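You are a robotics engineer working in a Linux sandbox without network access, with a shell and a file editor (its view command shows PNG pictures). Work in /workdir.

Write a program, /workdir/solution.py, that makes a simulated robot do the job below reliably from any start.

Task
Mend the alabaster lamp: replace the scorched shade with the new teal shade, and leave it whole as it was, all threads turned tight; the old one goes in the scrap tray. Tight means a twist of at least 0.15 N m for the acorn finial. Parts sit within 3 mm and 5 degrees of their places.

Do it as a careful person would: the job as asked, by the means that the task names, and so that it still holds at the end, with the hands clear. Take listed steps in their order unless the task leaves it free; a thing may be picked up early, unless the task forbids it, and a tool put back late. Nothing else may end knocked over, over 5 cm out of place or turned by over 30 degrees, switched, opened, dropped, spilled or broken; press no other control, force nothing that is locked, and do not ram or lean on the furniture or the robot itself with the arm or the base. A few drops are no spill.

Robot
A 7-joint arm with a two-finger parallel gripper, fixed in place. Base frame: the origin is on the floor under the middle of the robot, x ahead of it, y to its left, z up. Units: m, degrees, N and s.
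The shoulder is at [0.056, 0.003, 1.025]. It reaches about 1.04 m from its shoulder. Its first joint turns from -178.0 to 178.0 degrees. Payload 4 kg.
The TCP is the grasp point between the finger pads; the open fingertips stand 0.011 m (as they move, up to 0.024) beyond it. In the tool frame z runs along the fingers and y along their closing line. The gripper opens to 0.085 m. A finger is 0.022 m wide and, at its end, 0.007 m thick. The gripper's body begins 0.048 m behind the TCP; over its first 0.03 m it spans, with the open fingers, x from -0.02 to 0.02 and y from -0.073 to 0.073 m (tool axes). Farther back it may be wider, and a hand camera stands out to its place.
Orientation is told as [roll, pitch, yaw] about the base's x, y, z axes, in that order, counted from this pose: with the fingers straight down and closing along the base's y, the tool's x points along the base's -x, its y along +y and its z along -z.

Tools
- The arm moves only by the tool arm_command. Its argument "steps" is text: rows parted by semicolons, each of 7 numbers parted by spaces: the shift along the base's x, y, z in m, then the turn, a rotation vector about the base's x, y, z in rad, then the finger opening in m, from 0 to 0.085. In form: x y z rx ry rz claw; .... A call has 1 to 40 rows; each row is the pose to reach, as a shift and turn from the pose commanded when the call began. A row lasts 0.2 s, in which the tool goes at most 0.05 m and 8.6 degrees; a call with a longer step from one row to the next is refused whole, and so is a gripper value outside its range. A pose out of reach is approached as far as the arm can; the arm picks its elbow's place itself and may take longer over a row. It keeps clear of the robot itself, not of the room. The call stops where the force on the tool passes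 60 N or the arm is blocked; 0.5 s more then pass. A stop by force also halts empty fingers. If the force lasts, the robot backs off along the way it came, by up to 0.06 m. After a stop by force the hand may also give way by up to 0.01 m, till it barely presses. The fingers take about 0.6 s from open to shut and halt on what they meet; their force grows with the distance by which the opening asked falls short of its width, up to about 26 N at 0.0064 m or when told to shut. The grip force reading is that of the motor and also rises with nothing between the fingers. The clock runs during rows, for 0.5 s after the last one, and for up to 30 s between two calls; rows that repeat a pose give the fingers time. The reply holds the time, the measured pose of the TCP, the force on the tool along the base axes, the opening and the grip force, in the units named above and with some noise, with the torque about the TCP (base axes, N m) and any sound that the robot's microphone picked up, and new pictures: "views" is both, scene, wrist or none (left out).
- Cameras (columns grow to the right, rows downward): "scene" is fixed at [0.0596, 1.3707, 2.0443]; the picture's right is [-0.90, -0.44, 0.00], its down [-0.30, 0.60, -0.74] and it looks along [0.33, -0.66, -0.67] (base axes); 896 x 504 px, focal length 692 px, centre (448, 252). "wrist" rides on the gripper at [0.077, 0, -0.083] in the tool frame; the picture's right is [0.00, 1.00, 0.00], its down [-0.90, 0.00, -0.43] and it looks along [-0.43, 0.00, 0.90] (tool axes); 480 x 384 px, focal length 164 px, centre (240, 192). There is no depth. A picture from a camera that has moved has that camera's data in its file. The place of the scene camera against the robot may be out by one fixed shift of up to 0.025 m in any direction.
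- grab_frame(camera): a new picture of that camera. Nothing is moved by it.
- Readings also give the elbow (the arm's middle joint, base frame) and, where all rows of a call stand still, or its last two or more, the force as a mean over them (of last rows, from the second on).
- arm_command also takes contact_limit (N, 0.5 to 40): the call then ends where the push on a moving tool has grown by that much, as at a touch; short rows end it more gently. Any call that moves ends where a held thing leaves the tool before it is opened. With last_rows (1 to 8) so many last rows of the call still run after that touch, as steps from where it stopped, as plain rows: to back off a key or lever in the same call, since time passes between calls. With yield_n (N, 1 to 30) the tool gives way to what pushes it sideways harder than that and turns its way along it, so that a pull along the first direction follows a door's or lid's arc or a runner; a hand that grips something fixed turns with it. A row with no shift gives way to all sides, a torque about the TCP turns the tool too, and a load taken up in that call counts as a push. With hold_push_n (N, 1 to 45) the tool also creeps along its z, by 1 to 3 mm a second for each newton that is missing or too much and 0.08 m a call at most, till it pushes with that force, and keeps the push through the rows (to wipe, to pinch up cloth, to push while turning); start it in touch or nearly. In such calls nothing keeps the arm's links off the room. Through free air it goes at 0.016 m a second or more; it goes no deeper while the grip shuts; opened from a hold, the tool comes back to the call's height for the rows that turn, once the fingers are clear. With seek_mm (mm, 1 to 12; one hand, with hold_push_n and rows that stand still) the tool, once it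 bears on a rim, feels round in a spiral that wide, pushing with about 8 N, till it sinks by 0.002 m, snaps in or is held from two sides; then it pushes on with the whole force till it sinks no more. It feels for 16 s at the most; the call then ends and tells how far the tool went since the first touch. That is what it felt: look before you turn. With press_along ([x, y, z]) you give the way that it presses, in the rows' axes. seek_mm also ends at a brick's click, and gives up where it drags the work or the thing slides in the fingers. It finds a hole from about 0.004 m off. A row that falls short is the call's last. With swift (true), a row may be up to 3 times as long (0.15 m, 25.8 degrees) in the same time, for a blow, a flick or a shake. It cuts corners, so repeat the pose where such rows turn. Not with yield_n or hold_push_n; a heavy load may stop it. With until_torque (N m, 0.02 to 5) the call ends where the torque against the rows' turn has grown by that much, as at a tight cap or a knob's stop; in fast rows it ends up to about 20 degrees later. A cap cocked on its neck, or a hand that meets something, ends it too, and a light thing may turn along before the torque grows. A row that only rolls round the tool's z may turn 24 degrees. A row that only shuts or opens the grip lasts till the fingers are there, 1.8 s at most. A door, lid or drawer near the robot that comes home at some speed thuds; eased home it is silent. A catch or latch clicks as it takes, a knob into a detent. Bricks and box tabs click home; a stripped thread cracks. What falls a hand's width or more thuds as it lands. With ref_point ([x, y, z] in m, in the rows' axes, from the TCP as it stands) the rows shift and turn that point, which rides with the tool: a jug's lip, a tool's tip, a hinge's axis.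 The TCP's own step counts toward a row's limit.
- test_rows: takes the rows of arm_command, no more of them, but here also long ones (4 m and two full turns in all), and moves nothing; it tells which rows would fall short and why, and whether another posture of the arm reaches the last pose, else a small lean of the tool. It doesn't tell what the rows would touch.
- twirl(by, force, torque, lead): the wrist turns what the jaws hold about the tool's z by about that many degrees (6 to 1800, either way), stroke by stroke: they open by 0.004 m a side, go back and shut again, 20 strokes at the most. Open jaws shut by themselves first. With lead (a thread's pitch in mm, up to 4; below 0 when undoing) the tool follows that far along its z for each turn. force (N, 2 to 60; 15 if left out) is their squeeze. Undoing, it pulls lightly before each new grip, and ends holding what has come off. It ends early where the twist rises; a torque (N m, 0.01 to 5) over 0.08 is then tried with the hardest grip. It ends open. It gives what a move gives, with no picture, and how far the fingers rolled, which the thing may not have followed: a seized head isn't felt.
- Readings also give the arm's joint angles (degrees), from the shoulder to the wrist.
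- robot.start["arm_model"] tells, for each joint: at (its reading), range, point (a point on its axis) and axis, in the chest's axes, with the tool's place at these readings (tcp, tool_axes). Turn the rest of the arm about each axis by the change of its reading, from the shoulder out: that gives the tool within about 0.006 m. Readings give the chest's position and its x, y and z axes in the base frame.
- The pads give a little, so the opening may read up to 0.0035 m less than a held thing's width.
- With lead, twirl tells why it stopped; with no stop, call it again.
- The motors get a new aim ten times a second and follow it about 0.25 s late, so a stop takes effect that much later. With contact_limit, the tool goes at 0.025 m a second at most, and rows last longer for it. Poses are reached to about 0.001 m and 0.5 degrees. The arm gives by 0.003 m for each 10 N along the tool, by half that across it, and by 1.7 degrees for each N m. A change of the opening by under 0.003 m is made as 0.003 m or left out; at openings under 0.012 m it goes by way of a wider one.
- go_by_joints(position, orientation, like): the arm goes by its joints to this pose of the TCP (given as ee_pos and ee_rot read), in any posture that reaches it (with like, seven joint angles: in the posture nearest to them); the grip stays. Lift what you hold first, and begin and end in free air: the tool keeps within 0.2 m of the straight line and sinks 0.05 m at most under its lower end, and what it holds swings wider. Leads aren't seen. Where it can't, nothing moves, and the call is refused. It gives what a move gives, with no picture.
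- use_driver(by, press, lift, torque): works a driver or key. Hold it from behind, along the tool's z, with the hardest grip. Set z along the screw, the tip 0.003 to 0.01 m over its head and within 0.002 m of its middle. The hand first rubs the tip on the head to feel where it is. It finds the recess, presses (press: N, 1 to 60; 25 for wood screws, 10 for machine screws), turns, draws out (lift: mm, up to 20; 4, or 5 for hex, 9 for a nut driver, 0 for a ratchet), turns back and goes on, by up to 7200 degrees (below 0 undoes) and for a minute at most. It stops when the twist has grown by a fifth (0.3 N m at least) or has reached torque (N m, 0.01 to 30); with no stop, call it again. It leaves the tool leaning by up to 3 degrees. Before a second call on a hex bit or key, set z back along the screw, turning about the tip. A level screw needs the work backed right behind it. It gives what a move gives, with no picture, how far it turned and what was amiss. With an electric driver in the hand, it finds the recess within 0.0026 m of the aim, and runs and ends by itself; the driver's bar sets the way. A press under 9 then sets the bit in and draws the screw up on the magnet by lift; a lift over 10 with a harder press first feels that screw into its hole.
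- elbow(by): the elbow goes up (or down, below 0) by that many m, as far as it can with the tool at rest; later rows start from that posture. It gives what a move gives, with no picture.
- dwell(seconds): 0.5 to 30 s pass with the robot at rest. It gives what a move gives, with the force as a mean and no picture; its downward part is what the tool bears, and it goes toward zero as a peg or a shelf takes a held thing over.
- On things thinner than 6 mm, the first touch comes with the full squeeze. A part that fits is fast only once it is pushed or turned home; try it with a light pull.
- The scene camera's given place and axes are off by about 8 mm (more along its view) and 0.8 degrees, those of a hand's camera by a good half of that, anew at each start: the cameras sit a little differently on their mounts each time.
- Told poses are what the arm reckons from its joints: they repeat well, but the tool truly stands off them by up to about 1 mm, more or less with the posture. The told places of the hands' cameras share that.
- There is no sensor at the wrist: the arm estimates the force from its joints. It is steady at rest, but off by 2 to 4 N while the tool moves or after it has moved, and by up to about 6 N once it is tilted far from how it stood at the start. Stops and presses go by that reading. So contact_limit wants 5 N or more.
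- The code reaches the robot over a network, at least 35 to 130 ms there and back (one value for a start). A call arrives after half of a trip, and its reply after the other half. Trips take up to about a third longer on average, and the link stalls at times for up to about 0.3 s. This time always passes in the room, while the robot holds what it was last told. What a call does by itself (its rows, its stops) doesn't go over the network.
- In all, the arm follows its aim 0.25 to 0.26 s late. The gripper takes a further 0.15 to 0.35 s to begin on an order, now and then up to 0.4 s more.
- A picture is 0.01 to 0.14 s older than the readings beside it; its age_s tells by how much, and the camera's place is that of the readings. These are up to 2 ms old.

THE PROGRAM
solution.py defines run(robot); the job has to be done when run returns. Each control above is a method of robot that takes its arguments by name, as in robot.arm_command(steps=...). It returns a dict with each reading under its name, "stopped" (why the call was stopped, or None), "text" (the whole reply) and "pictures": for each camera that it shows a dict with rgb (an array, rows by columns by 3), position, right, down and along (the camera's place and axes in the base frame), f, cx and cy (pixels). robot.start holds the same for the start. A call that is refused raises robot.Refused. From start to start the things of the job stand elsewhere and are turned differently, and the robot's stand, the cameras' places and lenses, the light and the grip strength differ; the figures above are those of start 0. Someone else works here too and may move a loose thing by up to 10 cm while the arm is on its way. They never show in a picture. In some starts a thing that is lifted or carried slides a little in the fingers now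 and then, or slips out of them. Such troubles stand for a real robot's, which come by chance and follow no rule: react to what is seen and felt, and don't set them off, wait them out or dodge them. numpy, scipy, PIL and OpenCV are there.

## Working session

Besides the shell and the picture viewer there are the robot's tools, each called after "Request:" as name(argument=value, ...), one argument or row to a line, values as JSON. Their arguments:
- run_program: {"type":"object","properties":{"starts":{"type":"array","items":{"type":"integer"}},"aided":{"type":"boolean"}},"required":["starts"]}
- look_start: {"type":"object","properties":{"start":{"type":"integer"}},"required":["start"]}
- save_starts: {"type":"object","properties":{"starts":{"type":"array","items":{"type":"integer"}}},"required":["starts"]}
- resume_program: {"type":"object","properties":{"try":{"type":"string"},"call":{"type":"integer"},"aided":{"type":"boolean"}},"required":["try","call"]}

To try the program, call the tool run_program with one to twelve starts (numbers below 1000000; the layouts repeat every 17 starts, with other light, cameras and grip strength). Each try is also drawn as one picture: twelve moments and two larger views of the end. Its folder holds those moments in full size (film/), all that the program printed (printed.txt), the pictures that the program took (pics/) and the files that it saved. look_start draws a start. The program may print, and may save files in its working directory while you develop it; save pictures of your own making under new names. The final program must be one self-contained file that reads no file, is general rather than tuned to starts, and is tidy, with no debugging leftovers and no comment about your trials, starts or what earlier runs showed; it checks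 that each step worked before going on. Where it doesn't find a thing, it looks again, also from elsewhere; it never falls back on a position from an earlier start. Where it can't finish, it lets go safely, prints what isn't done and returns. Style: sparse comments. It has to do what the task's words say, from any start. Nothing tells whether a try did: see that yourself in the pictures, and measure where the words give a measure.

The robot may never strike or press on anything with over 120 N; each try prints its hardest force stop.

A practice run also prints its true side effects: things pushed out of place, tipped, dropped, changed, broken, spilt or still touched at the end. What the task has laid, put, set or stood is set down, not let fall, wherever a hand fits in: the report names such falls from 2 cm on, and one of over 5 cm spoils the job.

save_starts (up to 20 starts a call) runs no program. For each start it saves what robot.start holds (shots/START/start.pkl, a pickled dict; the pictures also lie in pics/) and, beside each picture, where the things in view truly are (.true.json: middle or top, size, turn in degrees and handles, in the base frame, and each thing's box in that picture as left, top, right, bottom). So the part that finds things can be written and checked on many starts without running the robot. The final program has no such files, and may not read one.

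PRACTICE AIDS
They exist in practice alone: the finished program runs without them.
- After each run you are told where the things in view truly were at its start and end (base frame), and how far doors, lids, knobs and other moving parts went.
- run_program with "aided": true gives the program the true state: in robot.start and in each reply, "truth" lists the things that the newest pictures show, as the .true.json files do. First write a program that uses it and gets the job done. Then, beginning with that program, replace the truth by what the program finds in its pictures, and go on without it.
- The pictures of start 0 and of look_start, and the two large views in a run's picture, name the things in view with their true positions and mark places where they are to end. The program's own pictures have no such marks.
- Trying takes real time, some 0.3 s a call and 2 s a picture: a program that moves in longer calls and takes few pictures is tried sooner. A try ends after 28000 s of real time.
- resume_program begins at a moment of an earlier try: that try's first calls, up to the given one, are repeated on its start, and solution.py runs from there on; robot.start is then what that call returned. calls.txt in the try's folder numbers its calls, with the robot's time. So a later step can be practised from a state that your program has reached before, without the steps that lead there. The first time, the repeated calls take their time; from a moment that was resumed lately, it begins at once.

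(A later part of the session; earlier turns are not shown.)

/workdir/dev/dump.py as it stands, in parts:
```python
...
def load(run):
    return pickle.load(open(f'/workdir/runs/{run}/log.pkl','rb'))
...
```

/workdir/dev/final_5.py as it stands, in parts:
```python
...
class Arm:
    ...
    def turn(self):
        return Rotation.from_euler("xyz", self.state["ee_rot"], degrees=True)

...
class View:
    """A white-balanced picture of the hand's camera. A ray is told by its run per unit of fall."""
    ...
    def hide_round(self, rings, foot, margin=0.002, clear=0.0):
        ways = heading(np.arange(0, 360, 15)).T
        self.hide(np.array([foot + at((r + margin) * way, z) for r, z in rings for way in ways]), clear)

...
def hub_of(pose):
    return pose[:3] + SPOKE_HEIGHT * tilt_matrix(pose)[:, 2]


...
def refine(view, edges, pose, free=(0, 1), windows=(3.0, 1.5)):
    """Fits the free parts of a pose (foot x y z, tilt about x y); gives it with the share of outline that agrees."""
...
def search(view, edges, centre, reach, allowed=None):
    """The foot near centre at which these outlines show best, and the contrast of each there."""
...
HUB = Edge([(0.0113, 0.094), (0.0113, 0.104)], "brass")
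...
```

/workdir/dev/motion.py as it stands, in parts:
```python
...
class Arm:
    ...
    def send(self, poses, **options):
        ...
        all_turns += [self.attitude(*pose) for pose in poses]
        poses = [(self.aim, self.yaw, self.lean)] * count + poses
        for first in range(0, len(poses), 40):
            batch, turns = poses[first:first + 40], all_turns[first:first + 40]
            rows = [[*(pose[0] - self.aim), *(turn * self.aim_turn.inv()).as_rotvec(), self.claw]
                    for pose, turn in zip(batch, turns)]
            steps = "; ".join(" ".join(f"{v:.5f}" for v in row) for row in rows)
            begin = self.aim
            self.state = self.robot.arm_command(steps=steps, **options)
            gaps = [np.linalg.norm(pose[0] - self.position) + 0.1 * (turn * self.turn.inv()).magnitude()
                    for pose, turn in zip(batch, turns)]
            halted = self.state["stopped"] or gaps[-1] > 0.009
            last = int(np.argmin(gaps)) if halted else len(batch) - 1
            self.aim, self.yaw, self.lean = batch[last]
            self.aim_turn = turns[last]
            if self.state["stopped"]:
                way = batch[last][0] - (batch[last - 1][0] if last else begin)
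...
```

Request:
run_program(
  starts=[5001,5002,5003,5004,5005,5006,5007,5008,5009,5010,5011,5012],
)

```text
start 5001: the program ran to its end; ended at 3293 s after 1495 calls; force stops 0; side effects: none; picture: runs/051_start5001/film.png
truly, at the start (base frame, m): new teal shade middle [0.623, 0.249, 0.792], turned -42.0 degrees; diffuser disc middle [0.62, 0.0, 0.936], turned -90.0 degrees; copper rosette middle [0.62, 0.0, 0.947], turned -90.0 degrees; acorn finial middle [0.62, 0.0, 0.967], turned -90.0 degrees; scorched shade middle [0.62, 0.001, 0.878], turned -90.0 degrees; scrap tray top [0.6, -0.32, 0.743], turned -90.0 degrees
truly, at the end (base frame, m): new teal shade middle [0.602, -0.003, 0.796], turned -57.0 degrees; diffuser disc middle [0.193, -0.066, 0.052], turned 32.0 degrees; copper rosette middle [0.73, -0.119, 0.745], turned -150.0 degrees; acorn finial middle [0.73, 0.12, 0.755], turned -36.0 degrees; scorched shade middle [0.597, -0.308, 0.796], turned -121.0 degrees; scrap tray top [0.6, -0.32, 0.743], turned -90.0 degrees; pygmy bulb middle [0.624, -0.003, 0.859], turned -89.0 degrees; alabaster lamp base middle [0.624, -0.003, 0.85], turned -90.0 degrees
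Trying again: the diffuser disc doesn't go on to the stud as it is held.
Trying again: the diffuser disc doesn't go on to the stud as it is held.
Trying again: the diffuser disc doesn't go on to the stud as it is held.
Trying again: the diffuser disc doesn't go on to the stud as it is held.
Trying again: the diffuser disc doesn't go on to the stud as it is held.
Trying again: the diffuser disc doesn't go on to the stud as it is held.
Trying again: the diffuser disc left the fingers.
Stopped: the diffuser disc left the fingers. Not done: fitting the diffuser disc, fitting the copper rosette, fitting the acorn finial, the last check.

start 5002: the program ran to its end; ended at 789 s after 189 calls; force stops 0; side effects: none; picture: runs/051_start5002/film.png
truly, at the start (base frame, m): new teal shade middle [0.637, 0.495, 0.792], turned -27.0 degrees; diffuser disc middle [0.67, 0.2, 0.936], turned -90.0 degrees; copper rosette middle [0.67, 0.2, 0.947], turned -90.0 degrees; acorn finial middle [0.67, 0.2, 0.967], turned -90.0 degrees; scorched shade middle [0.67, 0.201, 0.878], turned -90.0 degrees; scrap tray top [0.65, -0.12, 0.743], turned -90.0 degrees; pygmy bulb middle [0.67, 0.2, 0.859], turned -90.0 degrees; alabaster lamp base middle [0.67, 0.2, 0.85], turned -90.0 degrees
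truly, at the end (base frame, m): new teal shade middle [0.67, 0.202, 0.878], turned -89.0 degrees; diffuser disc middle [0.67, 0.201, 0.936], turned -89.0 degrees; copper rosette middle [0.669, 0.201, 0.947], turned -82.0 degrees; acorn finial middle [0.669, 0.202, 0.967], turned -59.0 degrees; scorched shade middle [0.648, -0.115, 0.796], turned -120.0 degrees; scrap tray top [0.65, -0.12, 0.743], turned -90.0 degrees; pygmy bulb middle [0.669, 0.202, 0.859], turned -90.0 degrees
The lamp is mended.

start 5003: the program ran to its end; ended at 735 s after 168 calls; force stops 0; side effects: none; picture: runs/051_start5003/film.png
truly, at the start (base frame, m): new teal shade middle [0.627, 0.257, 0.792], turned -14.0 degrees; diffuser disc middle [0.57, 0.05, 0.936], turned -90.0 degrees; copper rosette middle [0.57, 0.05, 0.947], turned -90.0 degrees; acorn finial middle [0.57, 0.05, 0.967], turned -90.0 degrees; scorched shade middle [0.57, 0.051, 0.878], turned -90.0 degrees; scrap tray top [0.55, -0.27, 0.743], turned -90.0 degrees; pygmy bulb middle [0.57, 0.05, 0.859], turned -90.0 degrees; scrap tray middle [0.55, -0.27, 0.755], turned -90.0 degrees
truly, at the end (base frame, m): new teal shade middle [0.57, 0.051, 0.878], turned -90.0 degrees; diffuser disc middle [0.57, 0.05, 0.936], turned -96.0 degrees; copper rosette middle [0.569, 0.05, 0.947], turned -84.0 degrees; acorn finial middle [0.569, 0.05, 0.967], turned -76.0 degrees; scorched shade middle [0.547, -0.263, 0.796], turned -125.0 degrees; scrap tray top [0.55, -0.27, 0.743], turned -90.0 degrees; pygmy bulb middle [0.569, 0.05, 0.859], turned -90.0 degrees; alabaster lamp base middle [0.569, 0.05, 0.85], turned -90.0 degrees
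The lamp is mended.

start 5004: the program ran to its end; ended at 769 s after 189 calls; force stops 0; side effects: none; picture: runs/051_start5004/film.png
truly, at the start (base frame, m): new teal shade middle [0.476, 0.346, 0.792], turned -162.0 degrees; diffuser disc middle [0.57, 0.05, 0.936], turned -90.0 degrees; copper rosette middle [0.57, 0.05, 0.947], turned -90.0 degrees; acorn finial middle [0.57, 0.05, 0.967], turned -90.0 degrees; scorched shade middle [0.57, 0.051, 0.878], turned -90.0 degrees; scrap tray top [0.55, -0.27, 0.743], turned -90.0 degrees; pygmy bulb middle [0.57, 0.05, 0.859], turned -90.0 degrees
truly, at the end (base frame, m): new teal shade middle [0.572, 0.049, 0.878], turned 151.0 degrees; diffuser disc middle [0.571, 0.05, 0.936], turned -87.0 degrees; copper rosette middle [0.571, 0.05, 0.947], turned -131.0 degrees; acorn finial middle [0.571, 0.049, 0.967], turned -63.0 degrees; scorched shade middle [0.552, -0.26, 0.796], turned -125.0 degrees; scrap tray top [0.55, -0.27, 0.743], turned -90.0 degrees; pygmy bulb middle [0.571, 0.05, 0.859], turned -90.0 degrees; alabaster lamp base middle [0.571, 0.05, 0.85], turned -90.0 degrees
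The lamp is mended.

start 5005: the program ran to its end; ended at 765 s after 175 calls; force stops 0; side effects: none; picture: runs/051_start5005/film.png
truly, at the start (base frame, m): new teal shade middle [0.629, 0.245, 0.792], turned 80.0 degrees; diffuser disc middle [0.67, 0.0, 0.936], turned -90.0 degrees; copper rosette middle [0.67, 0.0, 0.947], turned -90.0 degrees; acorn finial middle [0.67, 0.0, 0.967], turned -90.0 degrees; scorched shade middle [0.67, 0.001, 0.878], turned -90.0 degrees; scrap tray top [0.65, -0.32, 0.743], turned -90.0 degrees; pygmy bulb middle [0.67, 0.0, 0.859], turned -90.0 degrees
truly, at the end (base frame, m): new teal shade middle [0.666, -0.002, 0.878], turned 30.0 degrees; diffuser disc middle [0.668, -0.002, 0.936], turned -89.0 degrees; copper rosette middle [0.667, -0.002, 0.947], turned -95.0 degrees; acorn finial middle [0.668, -0.002, 0.967], turned -21.0 degrees; scorched shade middle [0.645, -0.312, 0.796], turned -120.0 degrees; scrap tray top [0.65, -0.32, 0.743], turned -90.0 degrees; pygmy bulb middle [0.668, -0.002, 0.859], turned -90.0 degrees; alabaster lamp base middle [0.668, -0.002, 0.85], turned -90.0 degrees
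The lamp is mended.

start 5006: the program ran to its end; ended at 838 s after 208 calls; force stops 0; side effects: none; picture: runs/051_start5006/film.png
truly, at the start (base frame, m): new teal shade middle [0.558, 0.483, 0.792], turned 37.0 degrees; diffuser disc middle [0.62, 0.15, 0.936], turned -90.0 degrees; copper rosette middle [0.62, 0.15, 0.947], turned -90.0 degrees; acorn finial middle [0.62, 0.15, 0.967], turned -90.0 degrees; scorched shade middle [0.62, 0.151, 0.878], turned -90.0 degrees; scrap tray top [0.6, -0.17, 0.743], turned -90.0 degrees
truly, at the end (base frame, m): new teal shade middle [0.62, 0.152, 0.878], turned -89.0 degrees; diffuser disc middle [0.62, 0.15, 0.936], turned -96.0 degrees; copper rosette middle [0.62, 0.15, 0.947], turned -89.0 degrees; acorn finial middle [0.62, 0.151, 0.967], turned -48.0 degrees; scorched shade middle [0.601, -0.166, 0.796], turned -124.0 degrees; scrap tray top [0.6, -0.17, 0.743], turned -90.0 degrees; pygmy bulb middle [0.62, 0.151, 0.859], turned -90.0 degrees; alabaster lamp base middle [0.62, 0.151, 0.85], turned -90.0 degrees
The lamp is mended.

start 5007: the program ran to its end; ended at 731 s after 169 calls; force stops 0; side effects: none; picture: runs/051_start5007/film.png
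truly, at the start (base frame, m): new teal shade middle [0.531, 0.414, 0.792], turned -149.0 degrees; diffuser disc middle [0.52, 0.15, 0.936], turned -90.0 degrees; copper rosette middle [0.52, 0.15, 0.947], turned -90.0 degrees; acorn finial middle [0.52, 0.15, 0.967], turned -90.0 degrees; scorched shade middle [0.52, 0.151, 0.878], turned -90.0 degrees; scrap tray top [0.5, -0.17, 0.743], turned -90.0 degrees; scrap tray middle [0.5, -0.17, 0.755], turned -90.0 degrees; pygmy bulb middle [0.52, 0.15, 0.859], turned -90.0 degrees
truly, at the end (base frame, m): new teal shade middle [0.52, 0.15, 0.878], turned 151.0 degrees; diffuser disc middle [0.519, 0.151, 0.936], turned -85.0 degrees; copper rosette middle [0.519, 0.15, 0.947], turned -87.0 degrees; acorn finial middle [0.518, 0.151, 0.967], turned -59.0 degrees; scorched shade middle [0.502, -0.16, 0.796], turned -129.0 degrees; scrap tray top [0.5, -0.17, 0.743], turned -90.0 degrees; pygmy bulb middle [0.518, 0.151, 0.859], turned -89.0 degrees; alabaster lamp base middle [0.518, 0.151, 0.85], turned -89.0 degrees
The lamp is mended.

start 5008: the program ran to its end; ended at 738 s after 171 calls; force stops 0; side effects: none; picture: runs/051_start5008/film.png
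truly, at the start (base frame, m): new teal shade middle [0.503, 0.443, 0.792], turned 155.0 degrees; diffuser disc middle [0.57, 0.15, 0.936], turned -90.0 degrees; copper rosette middle [0.57, 0.15, 0.947], turned -90.0 degrees; acorn finial middle [0.57, 0.15, 0.967], turned -90.0 degrees; scorched shade middle [0.57, 0.151, 0.878], turned -90.0 degrees; scrap tray top [0.55, -0.17, 0.743], turned -90.0 degrees; pygmy bulb middle [0.57, 0.15, 0.859], turned -90.0 degrees; scrap tray middle [0.55, -0.17, 0.755], turned -90.0 degrees
truly, at the end (base frame, m): new teal shade middle [0.569, 0.15, 0.878], turned 29.0 degrees; diffuser disc middle [0.57, 0.15, 0.936], turned -80.0 degrees; copper rosette middle [0.57, 0.15, 0.947], turned -101.0 degrees; acorn finial middle [0.57, 0.15, 0.967], turned -74.0 degrees; scorched shade middle [0.549, -0.165, 0.796], turned -127.0 degrees; pygmy bulb middle [0.57, 0.15, 0.859], turned -91.0 degrees; alabaster lamp base middle [0.57, 0.15, 0.85], turned -91.0 degrees
The lamp is mended.

start 5009: the program ran to its end; ended at 730 s after 168 calls; force stops 0; side effects: none; picture: runs/051_start5009/film.png
truly, at the start (base frame, m): new teal shade middle [0.61, 0.439, 0.792], turned -8.0 degrees; diffuser disc middle [0.57, 0.05, 0.936], turned -90.0 degrees; copper rosette middle [0.57, 0.05, 0.947], turned -90.0 degrees; acorn finial middle [0.57, 0.05, 0.967], turned -90.0 degrees; scorched shade middle [0.57, 0.051, 0.878], turned -90.0 degrees; scrap tray top [0.55, -0.27, 0.743], turned -90.0 degrees
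truly, at the end (base frame, m): new teal shade middle [0.57, 0.052, 0.878], turned -89.0 degrees; diffuser disc middle [0.57, 0.051, 0.936], turned -87.0 degrees; copper rosette middle [0.569, 0.051, 0.947], turned -84.0 degrees; acorn finial middle [0.57, 0.051, 0.967], turned -59.0 degrees; scorched shade middle [0.549, -0.259, 0.796], turned -126.0 degrees; scrap tray top [0.55, -0.27, 0.743], turned -90.0 degrees; pygmy bulb middle [0.57, 0.051, 0.859], turned -88.0 degrees; alabaster lamp base middle [0.57, 0.051, 0.85], turned -88.0 degrees
The lamp is mended.

start 5010: the program ran to its end; ended at 441 s after 103 calls; force stops 0; side effects: none; picture: runs/051_start5010/film.png
truly, at the start (base frame, m): new teal shade middle [0.549, 0.412, 0.792], turned -178.0 degrees; diffuser disc middle [0.57, 0.05, 0.936], turned -90.0 degrees; copper rosette middle [0.57, 0.05, 0.947], turned -90.0 degrees; acorn finial middle [0.57, 0.05, 0.967], turned -90.0 degrees; scorched shade middle [0.57, 0.051, 0.878], turned -90.0 degrees; scrap tray top [0.55, -0.27, 0.743], turned -90.0 degrees; pygmy bulb middle [0.57, 0.05, 0.859], turned -90.0 degrees; alabaster lamp base middle [0.57, 0.05, 0.85], turned -90.0 degrees
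truly, at the end (base frame, m): new teal shade middle [0.549, 0.412, 0.792], turned -178.0 degrees; diffuser disc middle [0.43, 0.181, 0.746], turned -66.0 degrees; copper rosette middle [0.62, 0.211, 0.745], turned -58.0 degrees; acorn finial middle [0.53, 0.211, 0.755], turned 27.0 degrees; scorched shade middle [0.564, -0.283, 0.796], turned -110.0 degrees; scrap tray top [0.55, -0.27, 0.743], turned -90.0 degrees; pygmy bulb middle [0.57, 0.05, 0.859], turned -90.0 degrees
Stopped: the scorched shade doesn't go into the tray. Not done: scrapping the scorched shade, gathering the parts, fitting the teal shade, fitting the diffuser disc, fitting the copper rosette, fitting the acorn finial, the last check.

start 5011: the program ran to its end; ended at 803 s after 204 calls; force stops 0; side effects: none; picture: runs/051_start5011/film.png
truly, at the start (base frame, m): new teal shade middle [0.692, 0.408, 0.792], turned 82.0 degrees; diffuser disc middle [0.67, 0.15, 0.936], turned -90.0 degrees; copper rosette middle [0.67, 0.15, 0.947], turned -90.0 degrees; acorn finial middle [0.67, 0.15, 0.967], turned -90.0 degrees; scorched shade middle [0.67, 0.151, 0.878], turned -90.0 degrees; scrap tray top [0.65, -0.17, 0.743], turned -90.0 degrees; pygmy bulb middle [0.67, 0.15, 0.859], turned -90.0 degrees; alabaster lamp base middle [0.67, 0.15, 0.85], turned -90.0 degrees
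truly, at the end (base frame, m): new teal shade middle [0.671, 0.15, 0.878], turned 28.0 degrees; diffuser disc middle [0.671, 0.151, 0.936], turned -87.0 degrees; copper rosette middle [0.671, 0.151, 0.947], turned -89.0 degrees; acorn finial middle [0.671, 0.15, 0.967], turned -47.0 degrees; scorched shade middle [0.652, -0.164, 0.796], turned -121.0 degrees; pygmy bulb middle [0.671, 0.15, 0.859], turned -92.0 degrees
Trying again: the teal shade doesn't go on to the stud as it is held.
The lamp is mended.

start 5012: the program ran to its end; ended at 799 s after 201 calls; force stops 0; side effects: none; picture: runs/051_start5012/film.png
truly, at the start (base frame, m): new teal shade middle [0.574, 0.445, 0.792], turned 77.0 degrees; diffuser disc middle [0.57, 0.15, 0.936], turned -90.0 degrees; copper rosette middle [0.57, 0.15, 0.947], turned -90.0 degrees; acorn finial middle [0.57, 0.15, 0.967], turned -90.0 degrees; scorched shade middle [0.57, 0.151, 0.878], turned -90.0 degrees; scrap tray top [0.55, -0.17, 0.743], turned -90.0 degrees; pygmy bulb middle [0.57, 0.15, 0.859], turned -90.0 degrees; alabaster lamp base middle [0.57, 0.15, 0.85], turned -90.0 degrees
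truly, at the end (base frame, m): new teal shade middle [0.572, 0.15, 0.878], turned 30.0 degrees; diffuser disc middle [0.572, 0.151, 0.936], turned -72.0 degrees; copper rosette middle [0.572, 0.15, 0.947], turned -72.0 degrees; acorn finial middle [0.572, 0.15, 0.967], turned -56.0 degrees; scorched shade middle [0.554, -0.169, 0.796], turned -127.0 degrees; pygmy bulb middle [0.572, 0.15, 0.859], turned -90.0 degrees; alabaster lamp base middle [0.572, 0.15, 0.85], turned -90.0 degrees
Trying again: the diffuser disc left the fingers.
The lamp is mended.
```

View /workdir/runs/051_start5010/film.png

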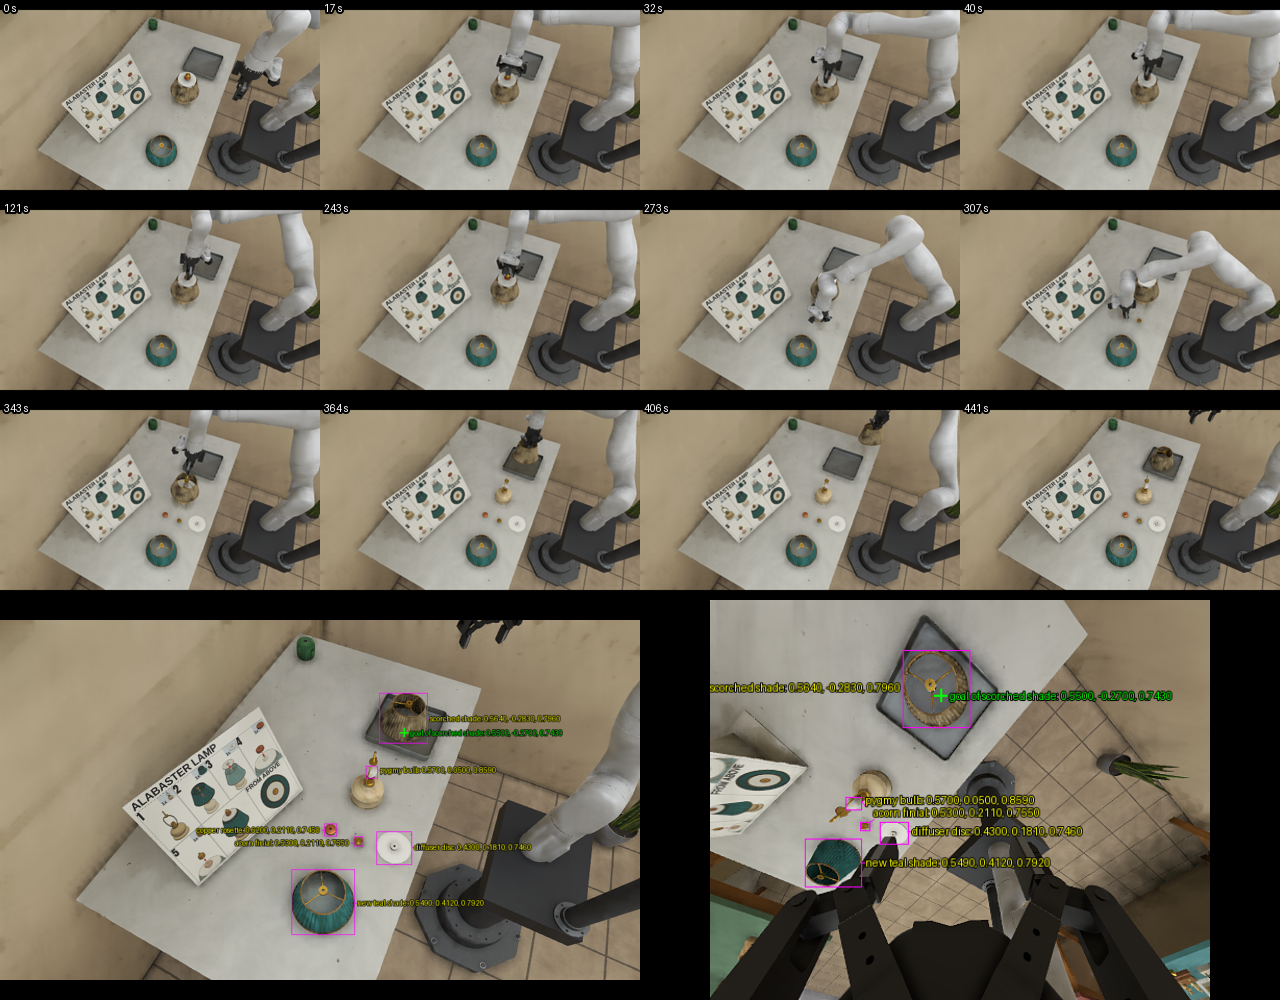

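```bash
cd /workdir; sed -n 62,103p runs/051_start5010/calls.txt | tr '\n' ';' | sed 's/arm_command//g'; echo; ls runs/051_start5010/pics/*_wrist.png | xargs -n1 basename | cut -c1-3 | tr '\n' ' '; echo; sed -n 80,150p runs/051_start5001/calls.txt | tr '\n' ';' | sed 's/arm_command//g'; echo;  ls runs/051_start5001/pics/*_wrist.png | xargs -n1 basename | cut -d_ -f1 | sort -n | head -40| tr '\n' ' '; sed -n '/^def find_tray/,/^def [a-z_]*(.*$/p' dev/vision.py
```

```text
62 327.8 s ;63 332.0 s ;64 336.1 s ;65 337.7 s ;66 339.1 s ;67 339.1 s grab_frame;68 342.8 s ;69 342.9 s grab_frame;70 344.5 s ;71 351.4 s ;72 353.0 s ;73 356.1 s ;74 358.3 s ;75 363.7 s ;76 367.8 s ;77 369.2 s ;78 370.5 s ;79 370.6 s grab_frame;80 371.6 s ;81 375.9 s ;82 377.3 s ;83 377.4 s grab_frame;84 378.4 s ;85 382.8 s ;86 384.1 s ;87 384.2 s grab_frame;88 384.3 s grab_frame;89 391.0 s ;90 395.1 s ;91 396.6 s ;92 397.9 s ;93 406.5 s ;94 410.6 s ;95 411.9 s ;96 413.3 s ;97 417.9 s ;98 426.4 s ;99 434.4 s ;100 435.9 s ;101 437.3 s ;102 438.8 s ;103 440.8 s ;
000 006 008 011 014 016 022 045 052 054 060 067 069 075 081 084 095 099 104 105 
80 382.2 s ;81 382.3 s grab_frame;82 387.3 s ;83 387.4 s grab_frame;84 388.2 s ;85 390.6 s ;86 390.6 s grab_frame;87 394.9 s ;88 394.9 s grab_frame;89 396.6 s ;90 398.0 s ;91 403.4 s ;92 403.4 s grab_frame;93 405.2 s ;94 405.3 s grab_frame;95 405.4 s grab_frame;96 406.8 s ;97 412.6 s ;98 415.5 s ;99 416.5 s ;100 422.0 s ;101 425.0 s ;102 426.0 s ;103 431.5 s ;104 434.5 s ;105 435.4 s ;106 439.2 s ;107 442.2 s ;108 443.1 s ;109 448.6 s ;110 451.6 s ;111 452.6 s ;112 455.2 s ;113 457.8 s ;114 458.8 s ;115 464.0 s ;116 467.0 s ;117 467.9 s ;118 468.0 s grab_frame;119 468.1 s grab_frame;120 469.5 s ;121 475.5 s ;122 478.4 s ;123 479.4 s ;124 485.4 s ;125 488.4 s ;126 489.3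 s ;127 493.3 s ;128 496.3 s ;129 497.2 s ;130 503.1 s ;131 506.1 s ;132 507.1 s ;133 509.1 s ;134 511.4 s ;135 512.4 s ;136 518.6 s ;137 521.6 s ;138 522.6 s ;139 528.1 s ;140 531.1 s ;141 532.1 s ;142 538.2 s ;143 541.2 s ;144 542.2 s ;145 548.2 s ;146 551.2 s ;147 552.1 s ;148 558.3 s ;149 561.2 s ;150 562.2 s ;
000 006 008 011 014 016 022 045 052 054 060 067 069 075 081 084 097 099 103 105 109 111 112 138 139 204 205 223 226 228 233 235 236 260 261 323 324 440 447 449 def find_tray(view, table, centre, reach):
    """The middle and turn of a dark-rimmed grey square on the bare table, or None."""
    def read(name, places, turn, half, height):
        flat = tray_rim(places, turn, half)
        pixels = view.pixel(np.dstack([flat, np.full(flat.shape[:2], table + height)]))
        return sample(view.colour(name), pixels), sample(view.clear, pixels)

    turns, step = np.arange(0.0, 90.0, 10.0), 0.012
    for _ in range(3):
        places, scores = grid(centre, reach, step), []
        for turn in turns:
            rim, rim_seen = read("light", places, turn, TRAY_HALF, 0.027)
            outside, outside_seen = read("light", places, turn, 0.145, 0.015)
            grey = read("cool", places, turn, TRAY_HALF, 0.027)[0] * read("bare", places, turn, 0.145, 0.015)[0]
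            seen = rim_seen * outside_seen
            scores.append((np.clip(outside - rim, -0.2, 0.6) * grey * seen).sum(1) / np.maximum(seen.sum(1), 18))
        turn, place = np.unravel_index(np.argmax(scores), (len(turns), len(places)))
        centre, turn = places[place], turns[turn]
        turns, reach, step = turn + np.arange(-2, 3) * (turns[1] - turns[0]) / 3, step, step / 3
    return (centre, turn) if np.max(scores) > 0.25 else None
```

```bash
cd /workdir; python3 - <<'EOF'
from PIL import Image
L=['5010/pics/095','5001/pics/112','5001/pics/139','5001/pics/204','5001/pics/205','5001/pics/223']
W=Image.new('RGB',(1440,768))
for i,n in enumerate(L):
    W.paste(Image.open(f'runs/051_start{n}_wrist.png').convert('RGB'),(480*(i%3),384*(i//3)))
W.save('/tmp/m.png')
EOF
sed -n 170,200p runs/051_start5001/calls.txt | tr '\n' ';' | sed 's/arm_command//g'
```

```text
170 624.7 s ;171 625.9 s ;172 630.3 s ;173 633.3 s ;174 634.3 s ;175 640.2 s ;176 643.2 s ;177 644.1 s ;178 644.2 s grab_frame;179 644.3 s grab_frame;180 645.7 s ;181 651.5 s ;182 654.5 s ;183 655.4 s ;184 661.7 s ;185 664.6 s ;186 665.6 s ;187 671.5 s ;188 674.4 s ;189 675.4 s ;190 681.7 s ;191 684.1 s ;192 686.3 s ;193 687.9 s ;194 689.4 s ;195 695.2 s ;196 695.3 s grab_frame;197 697.5 s ;198 701.0 s ;199 701.1 s grab_frame;200 705.1 s ;
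```

View /tmp/m.png

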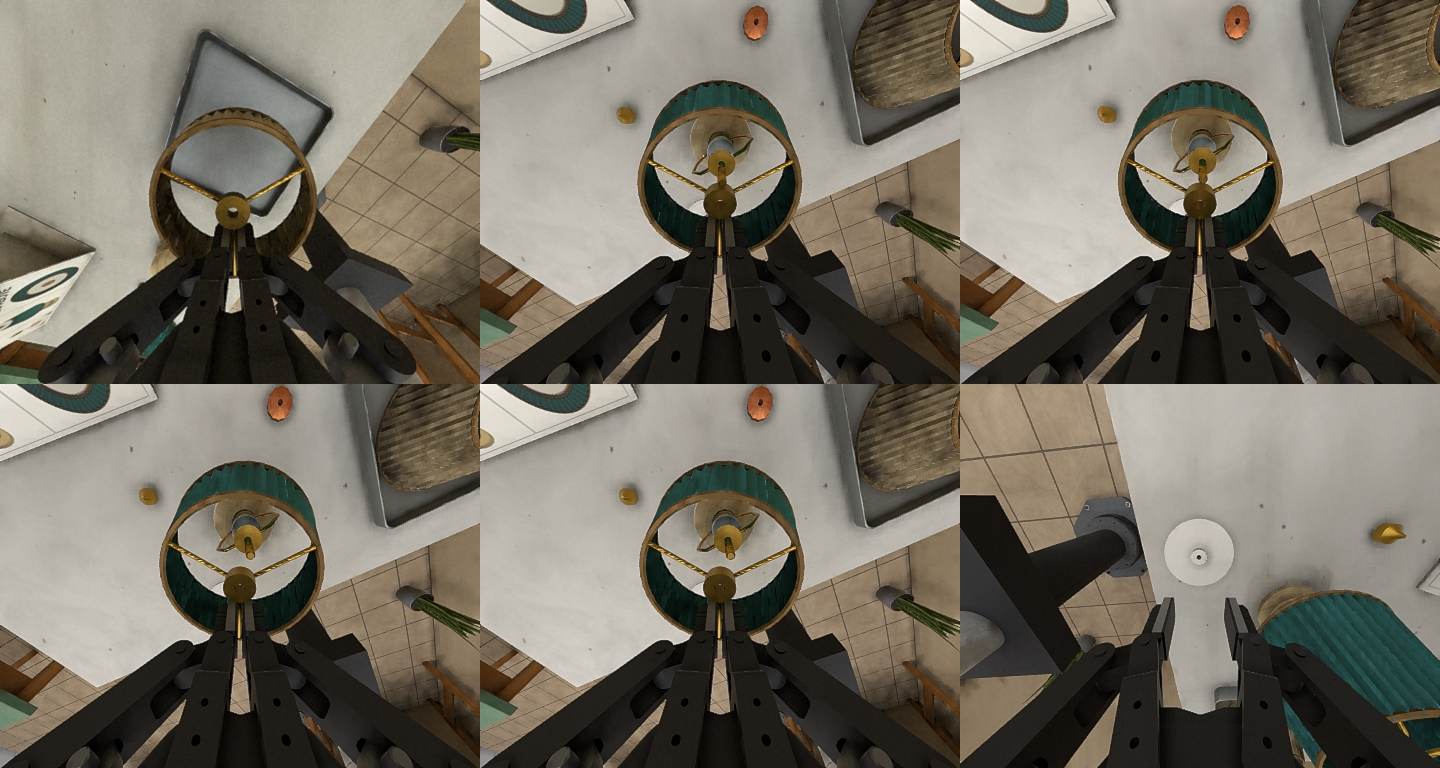

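```bash
cd /workdir; ls runs/*/log.pkl | wc -l; cat > /tmp/held.py <<'EOF'
import sys, json, glob, pickle, numpy as np
sys.path.insert(0,'/workdir/dev')
from PIL import Image
import final_5 as S
from scipy.spatial.transform import Rotation
class A: pass
def bal(rgb):
    rgb=rgb.reshape(-1,3)+1.0; b=rgb[rgb.mean(1)>=np.percentile(rgb.mean(1),60)]
    g=np.median(b[np.argsort(b[:,0]/b[:,2])[:len(b)//2]],0); return g[1]/g
def view(p, first, width):
    j=json.load(open(p[:-3]+'json')); j={k:np.array(v) if isinstance(v,list) else v for k,v in j.items()}
    j['rgb']=np.array(Image.open(p).convert('RGB'))
    cam=np.array([[0,1,0],[-0.9,0,-0.43],[-0.43,0,0.9]]); cam=cam/np.linalg.norm(cam,axis=1,keepdims=True)
    R=np.array([j['right'],j['down'],j['along']]).T@cam
    a=A(); a.width=width; a.position=j['position']-R@[0.077,0,-0.083]; a.turn=Rotation.from_matrix(R@S.FLIP)
    return S.View(j,a,bal(np.array(Image.open(first).convert('RGB'))),np.zeros(3)),a
def fits(v,taken):
    v.hide_round(S.HUB.rings, taken, 0.008, clear=1.0); out=[]
    for sl in (0,0.007,0.014,0.021):
        foot,sc=S.search(v,[S.HUB],taken-sl*S.UP,0.004)
        pose,sh=S.refine(v,[S.HUB,S.SKIRT]+S.RIM,foot,free=range(5),windows=(5,3,1.5))
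        out.append((sh,sc[0],(S.hub_of(pose)-S.SPOKE_HEIGHT*S.UP-taken)*1000,np.degrees(np.hypot(*pose[3:]))))
    return out
def show(o): return ' | '.join(f"{sh:.2f} s{sc:.1f} z{d[2]:.0f} r{np.hypot(*d[:2]):.0f} t{t:.0f}" for sh,sc,d,t in o)
if __name__=='__main__':
  for s,ns in ((5001,(109,112,139,205)),(5010,(95,))):
    for n in ns:
        d=f'runs/051_start{s}/pics/'; v,a=view(d+f'{n:03d}_wrist.png',d+'006_wrist.png',0.003)
        print(s,n,show(fits(v,a.position+a.turn.apply([-0.026,0,-0.094]))))
  seen=0
  for f in sorted(glob.glob('runs/03[5-7]*/log.pkl')+glob.glob('runs/047*/log.pkl')):
    L=pickle.load(open(f,'rb')); b=bal(L[0][2]['pictures']['wrist']['rgb'])
    for tag,st,r in L:
        if tag=='fshad:put_on':
            a=A(); a.width=st['grip_width']; a.position=np.array(st['ee_pos']); a.turn=Rotation.from_euler('xyz',st['ee_rot'],degrees=True)
            v=S.View(r['pictures']['wrist'],a,b,r['mount']); taken=a.position+a.turn.apply(r['offset'])
            t=next(x for x in r['truth'] if 'teal' in x['name'] and 'centre' in x)
            o=fits(v,taken); best=max(o,key=lambda x:x[0])
            print(f[5:-8].replace('_start','/'),f"true dz{(t['centre'][2]-0.052-taken[2])*1000:.0f} t{t['tilt']}:",show([o[0]]+([best] if best[0]>o[0][0]+0.03 else [])))
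EOF
python3 /tmp/held.py
```

```text
138
5001 109 0.10 s0.3 z2 r2 t0 | 0.18 s0.4 z-9 r4 t2 | 0.58 s0.5 z-17 r1 t0 | 0.58 s0.7 z-17 r1 t1
5001 112 0.15 s0.2 z-5 r1 t1 | 0.21 s0.3 z-11 r3 t4 | 0.56 s0.4 z-17 r1 t1 | 0.56 s0.6 z-17 r1 t1
5001 139 0.06 s0.2 z0 r8 t3 | 0.23 s0.4 z-10 r4 t5 | 0.53 s0.5 z-17 r1 t0 | 0.53 s0.7 z-17 r1 t0
5001 205 0.06 s0.3 z1 r7 t0 | 0.43 s0.4 z-16 r1 t2 | 0.54 s0.5 z-17 r1 t3 | 0.38 s0.8 z-18 r1 t2
5010 95 0.12 s0.3 z-1 r4 t1 | 0.36 s0.5 z-13 r7 t4 | 0.40 s0.4 z-12 r7 t7 | 0.31 s0.2 z-15 r8 t0
035/103 true dz-1 t3: 0.49 s0.6 z-1 r1 t2
035/104 true dz1 t0: 0.51 s0.6 z-0 r1 t0
035/105 true dz0 t0: 0.57 s0.7 z-0 r1 t0
035/106 true dz1 t0: 0.54 s0.6 z-1 r1 t0
035/107 true dz1 t0: 0.56 s0.7 z0 r2 t0
035/108 true dz-4 t7: 0.37 s0.4 z-4 r0 t7 | 0.50 s0.6 z-5 r1 t7
035/108 true dz-0 t0: 0.57 s0.6 z-0 r1 t1
035/109 true dz-1 t0: 0.58 s0.6 z-1 r2 t0
035/110 true dz0 t0: 0.54 s0.5 z-0 r2 t0
035/111 true dz-0 t0: 0.59 s0.7 z-0 r1 t0
035/112 true dz-0 t0: 0.47 s0.6 z-0 r2 t0
035/113 true dz-0 t0: 0.58 s0.7 z-0 r0 t0
036/115 true dz1 t0: 0.56 s0.7 z1 r1 t0
037/114 true dz2 t0: 0.52 s0.6 z0 r1 t0
037/119 true dz-0 t0: 0.52 s0.8 z-0 r2 t1
037/120 true dz-0 t0: 0.52 s0.5 z-0 r2 t0
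037/121 true dz-0 t0: 0.51 s0.6 z-0 r2 t0
037/122 true dz1 t0: 0.56 s0.6 z1 r2 t1
037/123 true dz1 t0: 0.49 s0.6 z-0 r2 t0
037/124 true dz2 t0: 0.51 s0.6 z0 r1 t0
037/125 true dz1 t0: 0.53 s0.6 z0 r1 t0
037/126 true dz1 t0: 0.56 s0.6 z0 r2 t1
037/127 true dz2 t0: 0.56 s0.6 z0 r2 t0
037/128 true dz0 t0: 0.56 s0.7 z-0 r1 t1
037/129 true dz1 t0: 0.52 s0.7 z-0 r2 t0
047/2004 true dz-0 t0: 0.49 s0.5 z0 r1 t1
047/3013 true dz1 t0: 0.57 s0.8 z0 r1 t1
047/3018 true dz0 t0: 0.54 s0.7 z-0 r2 t1
```

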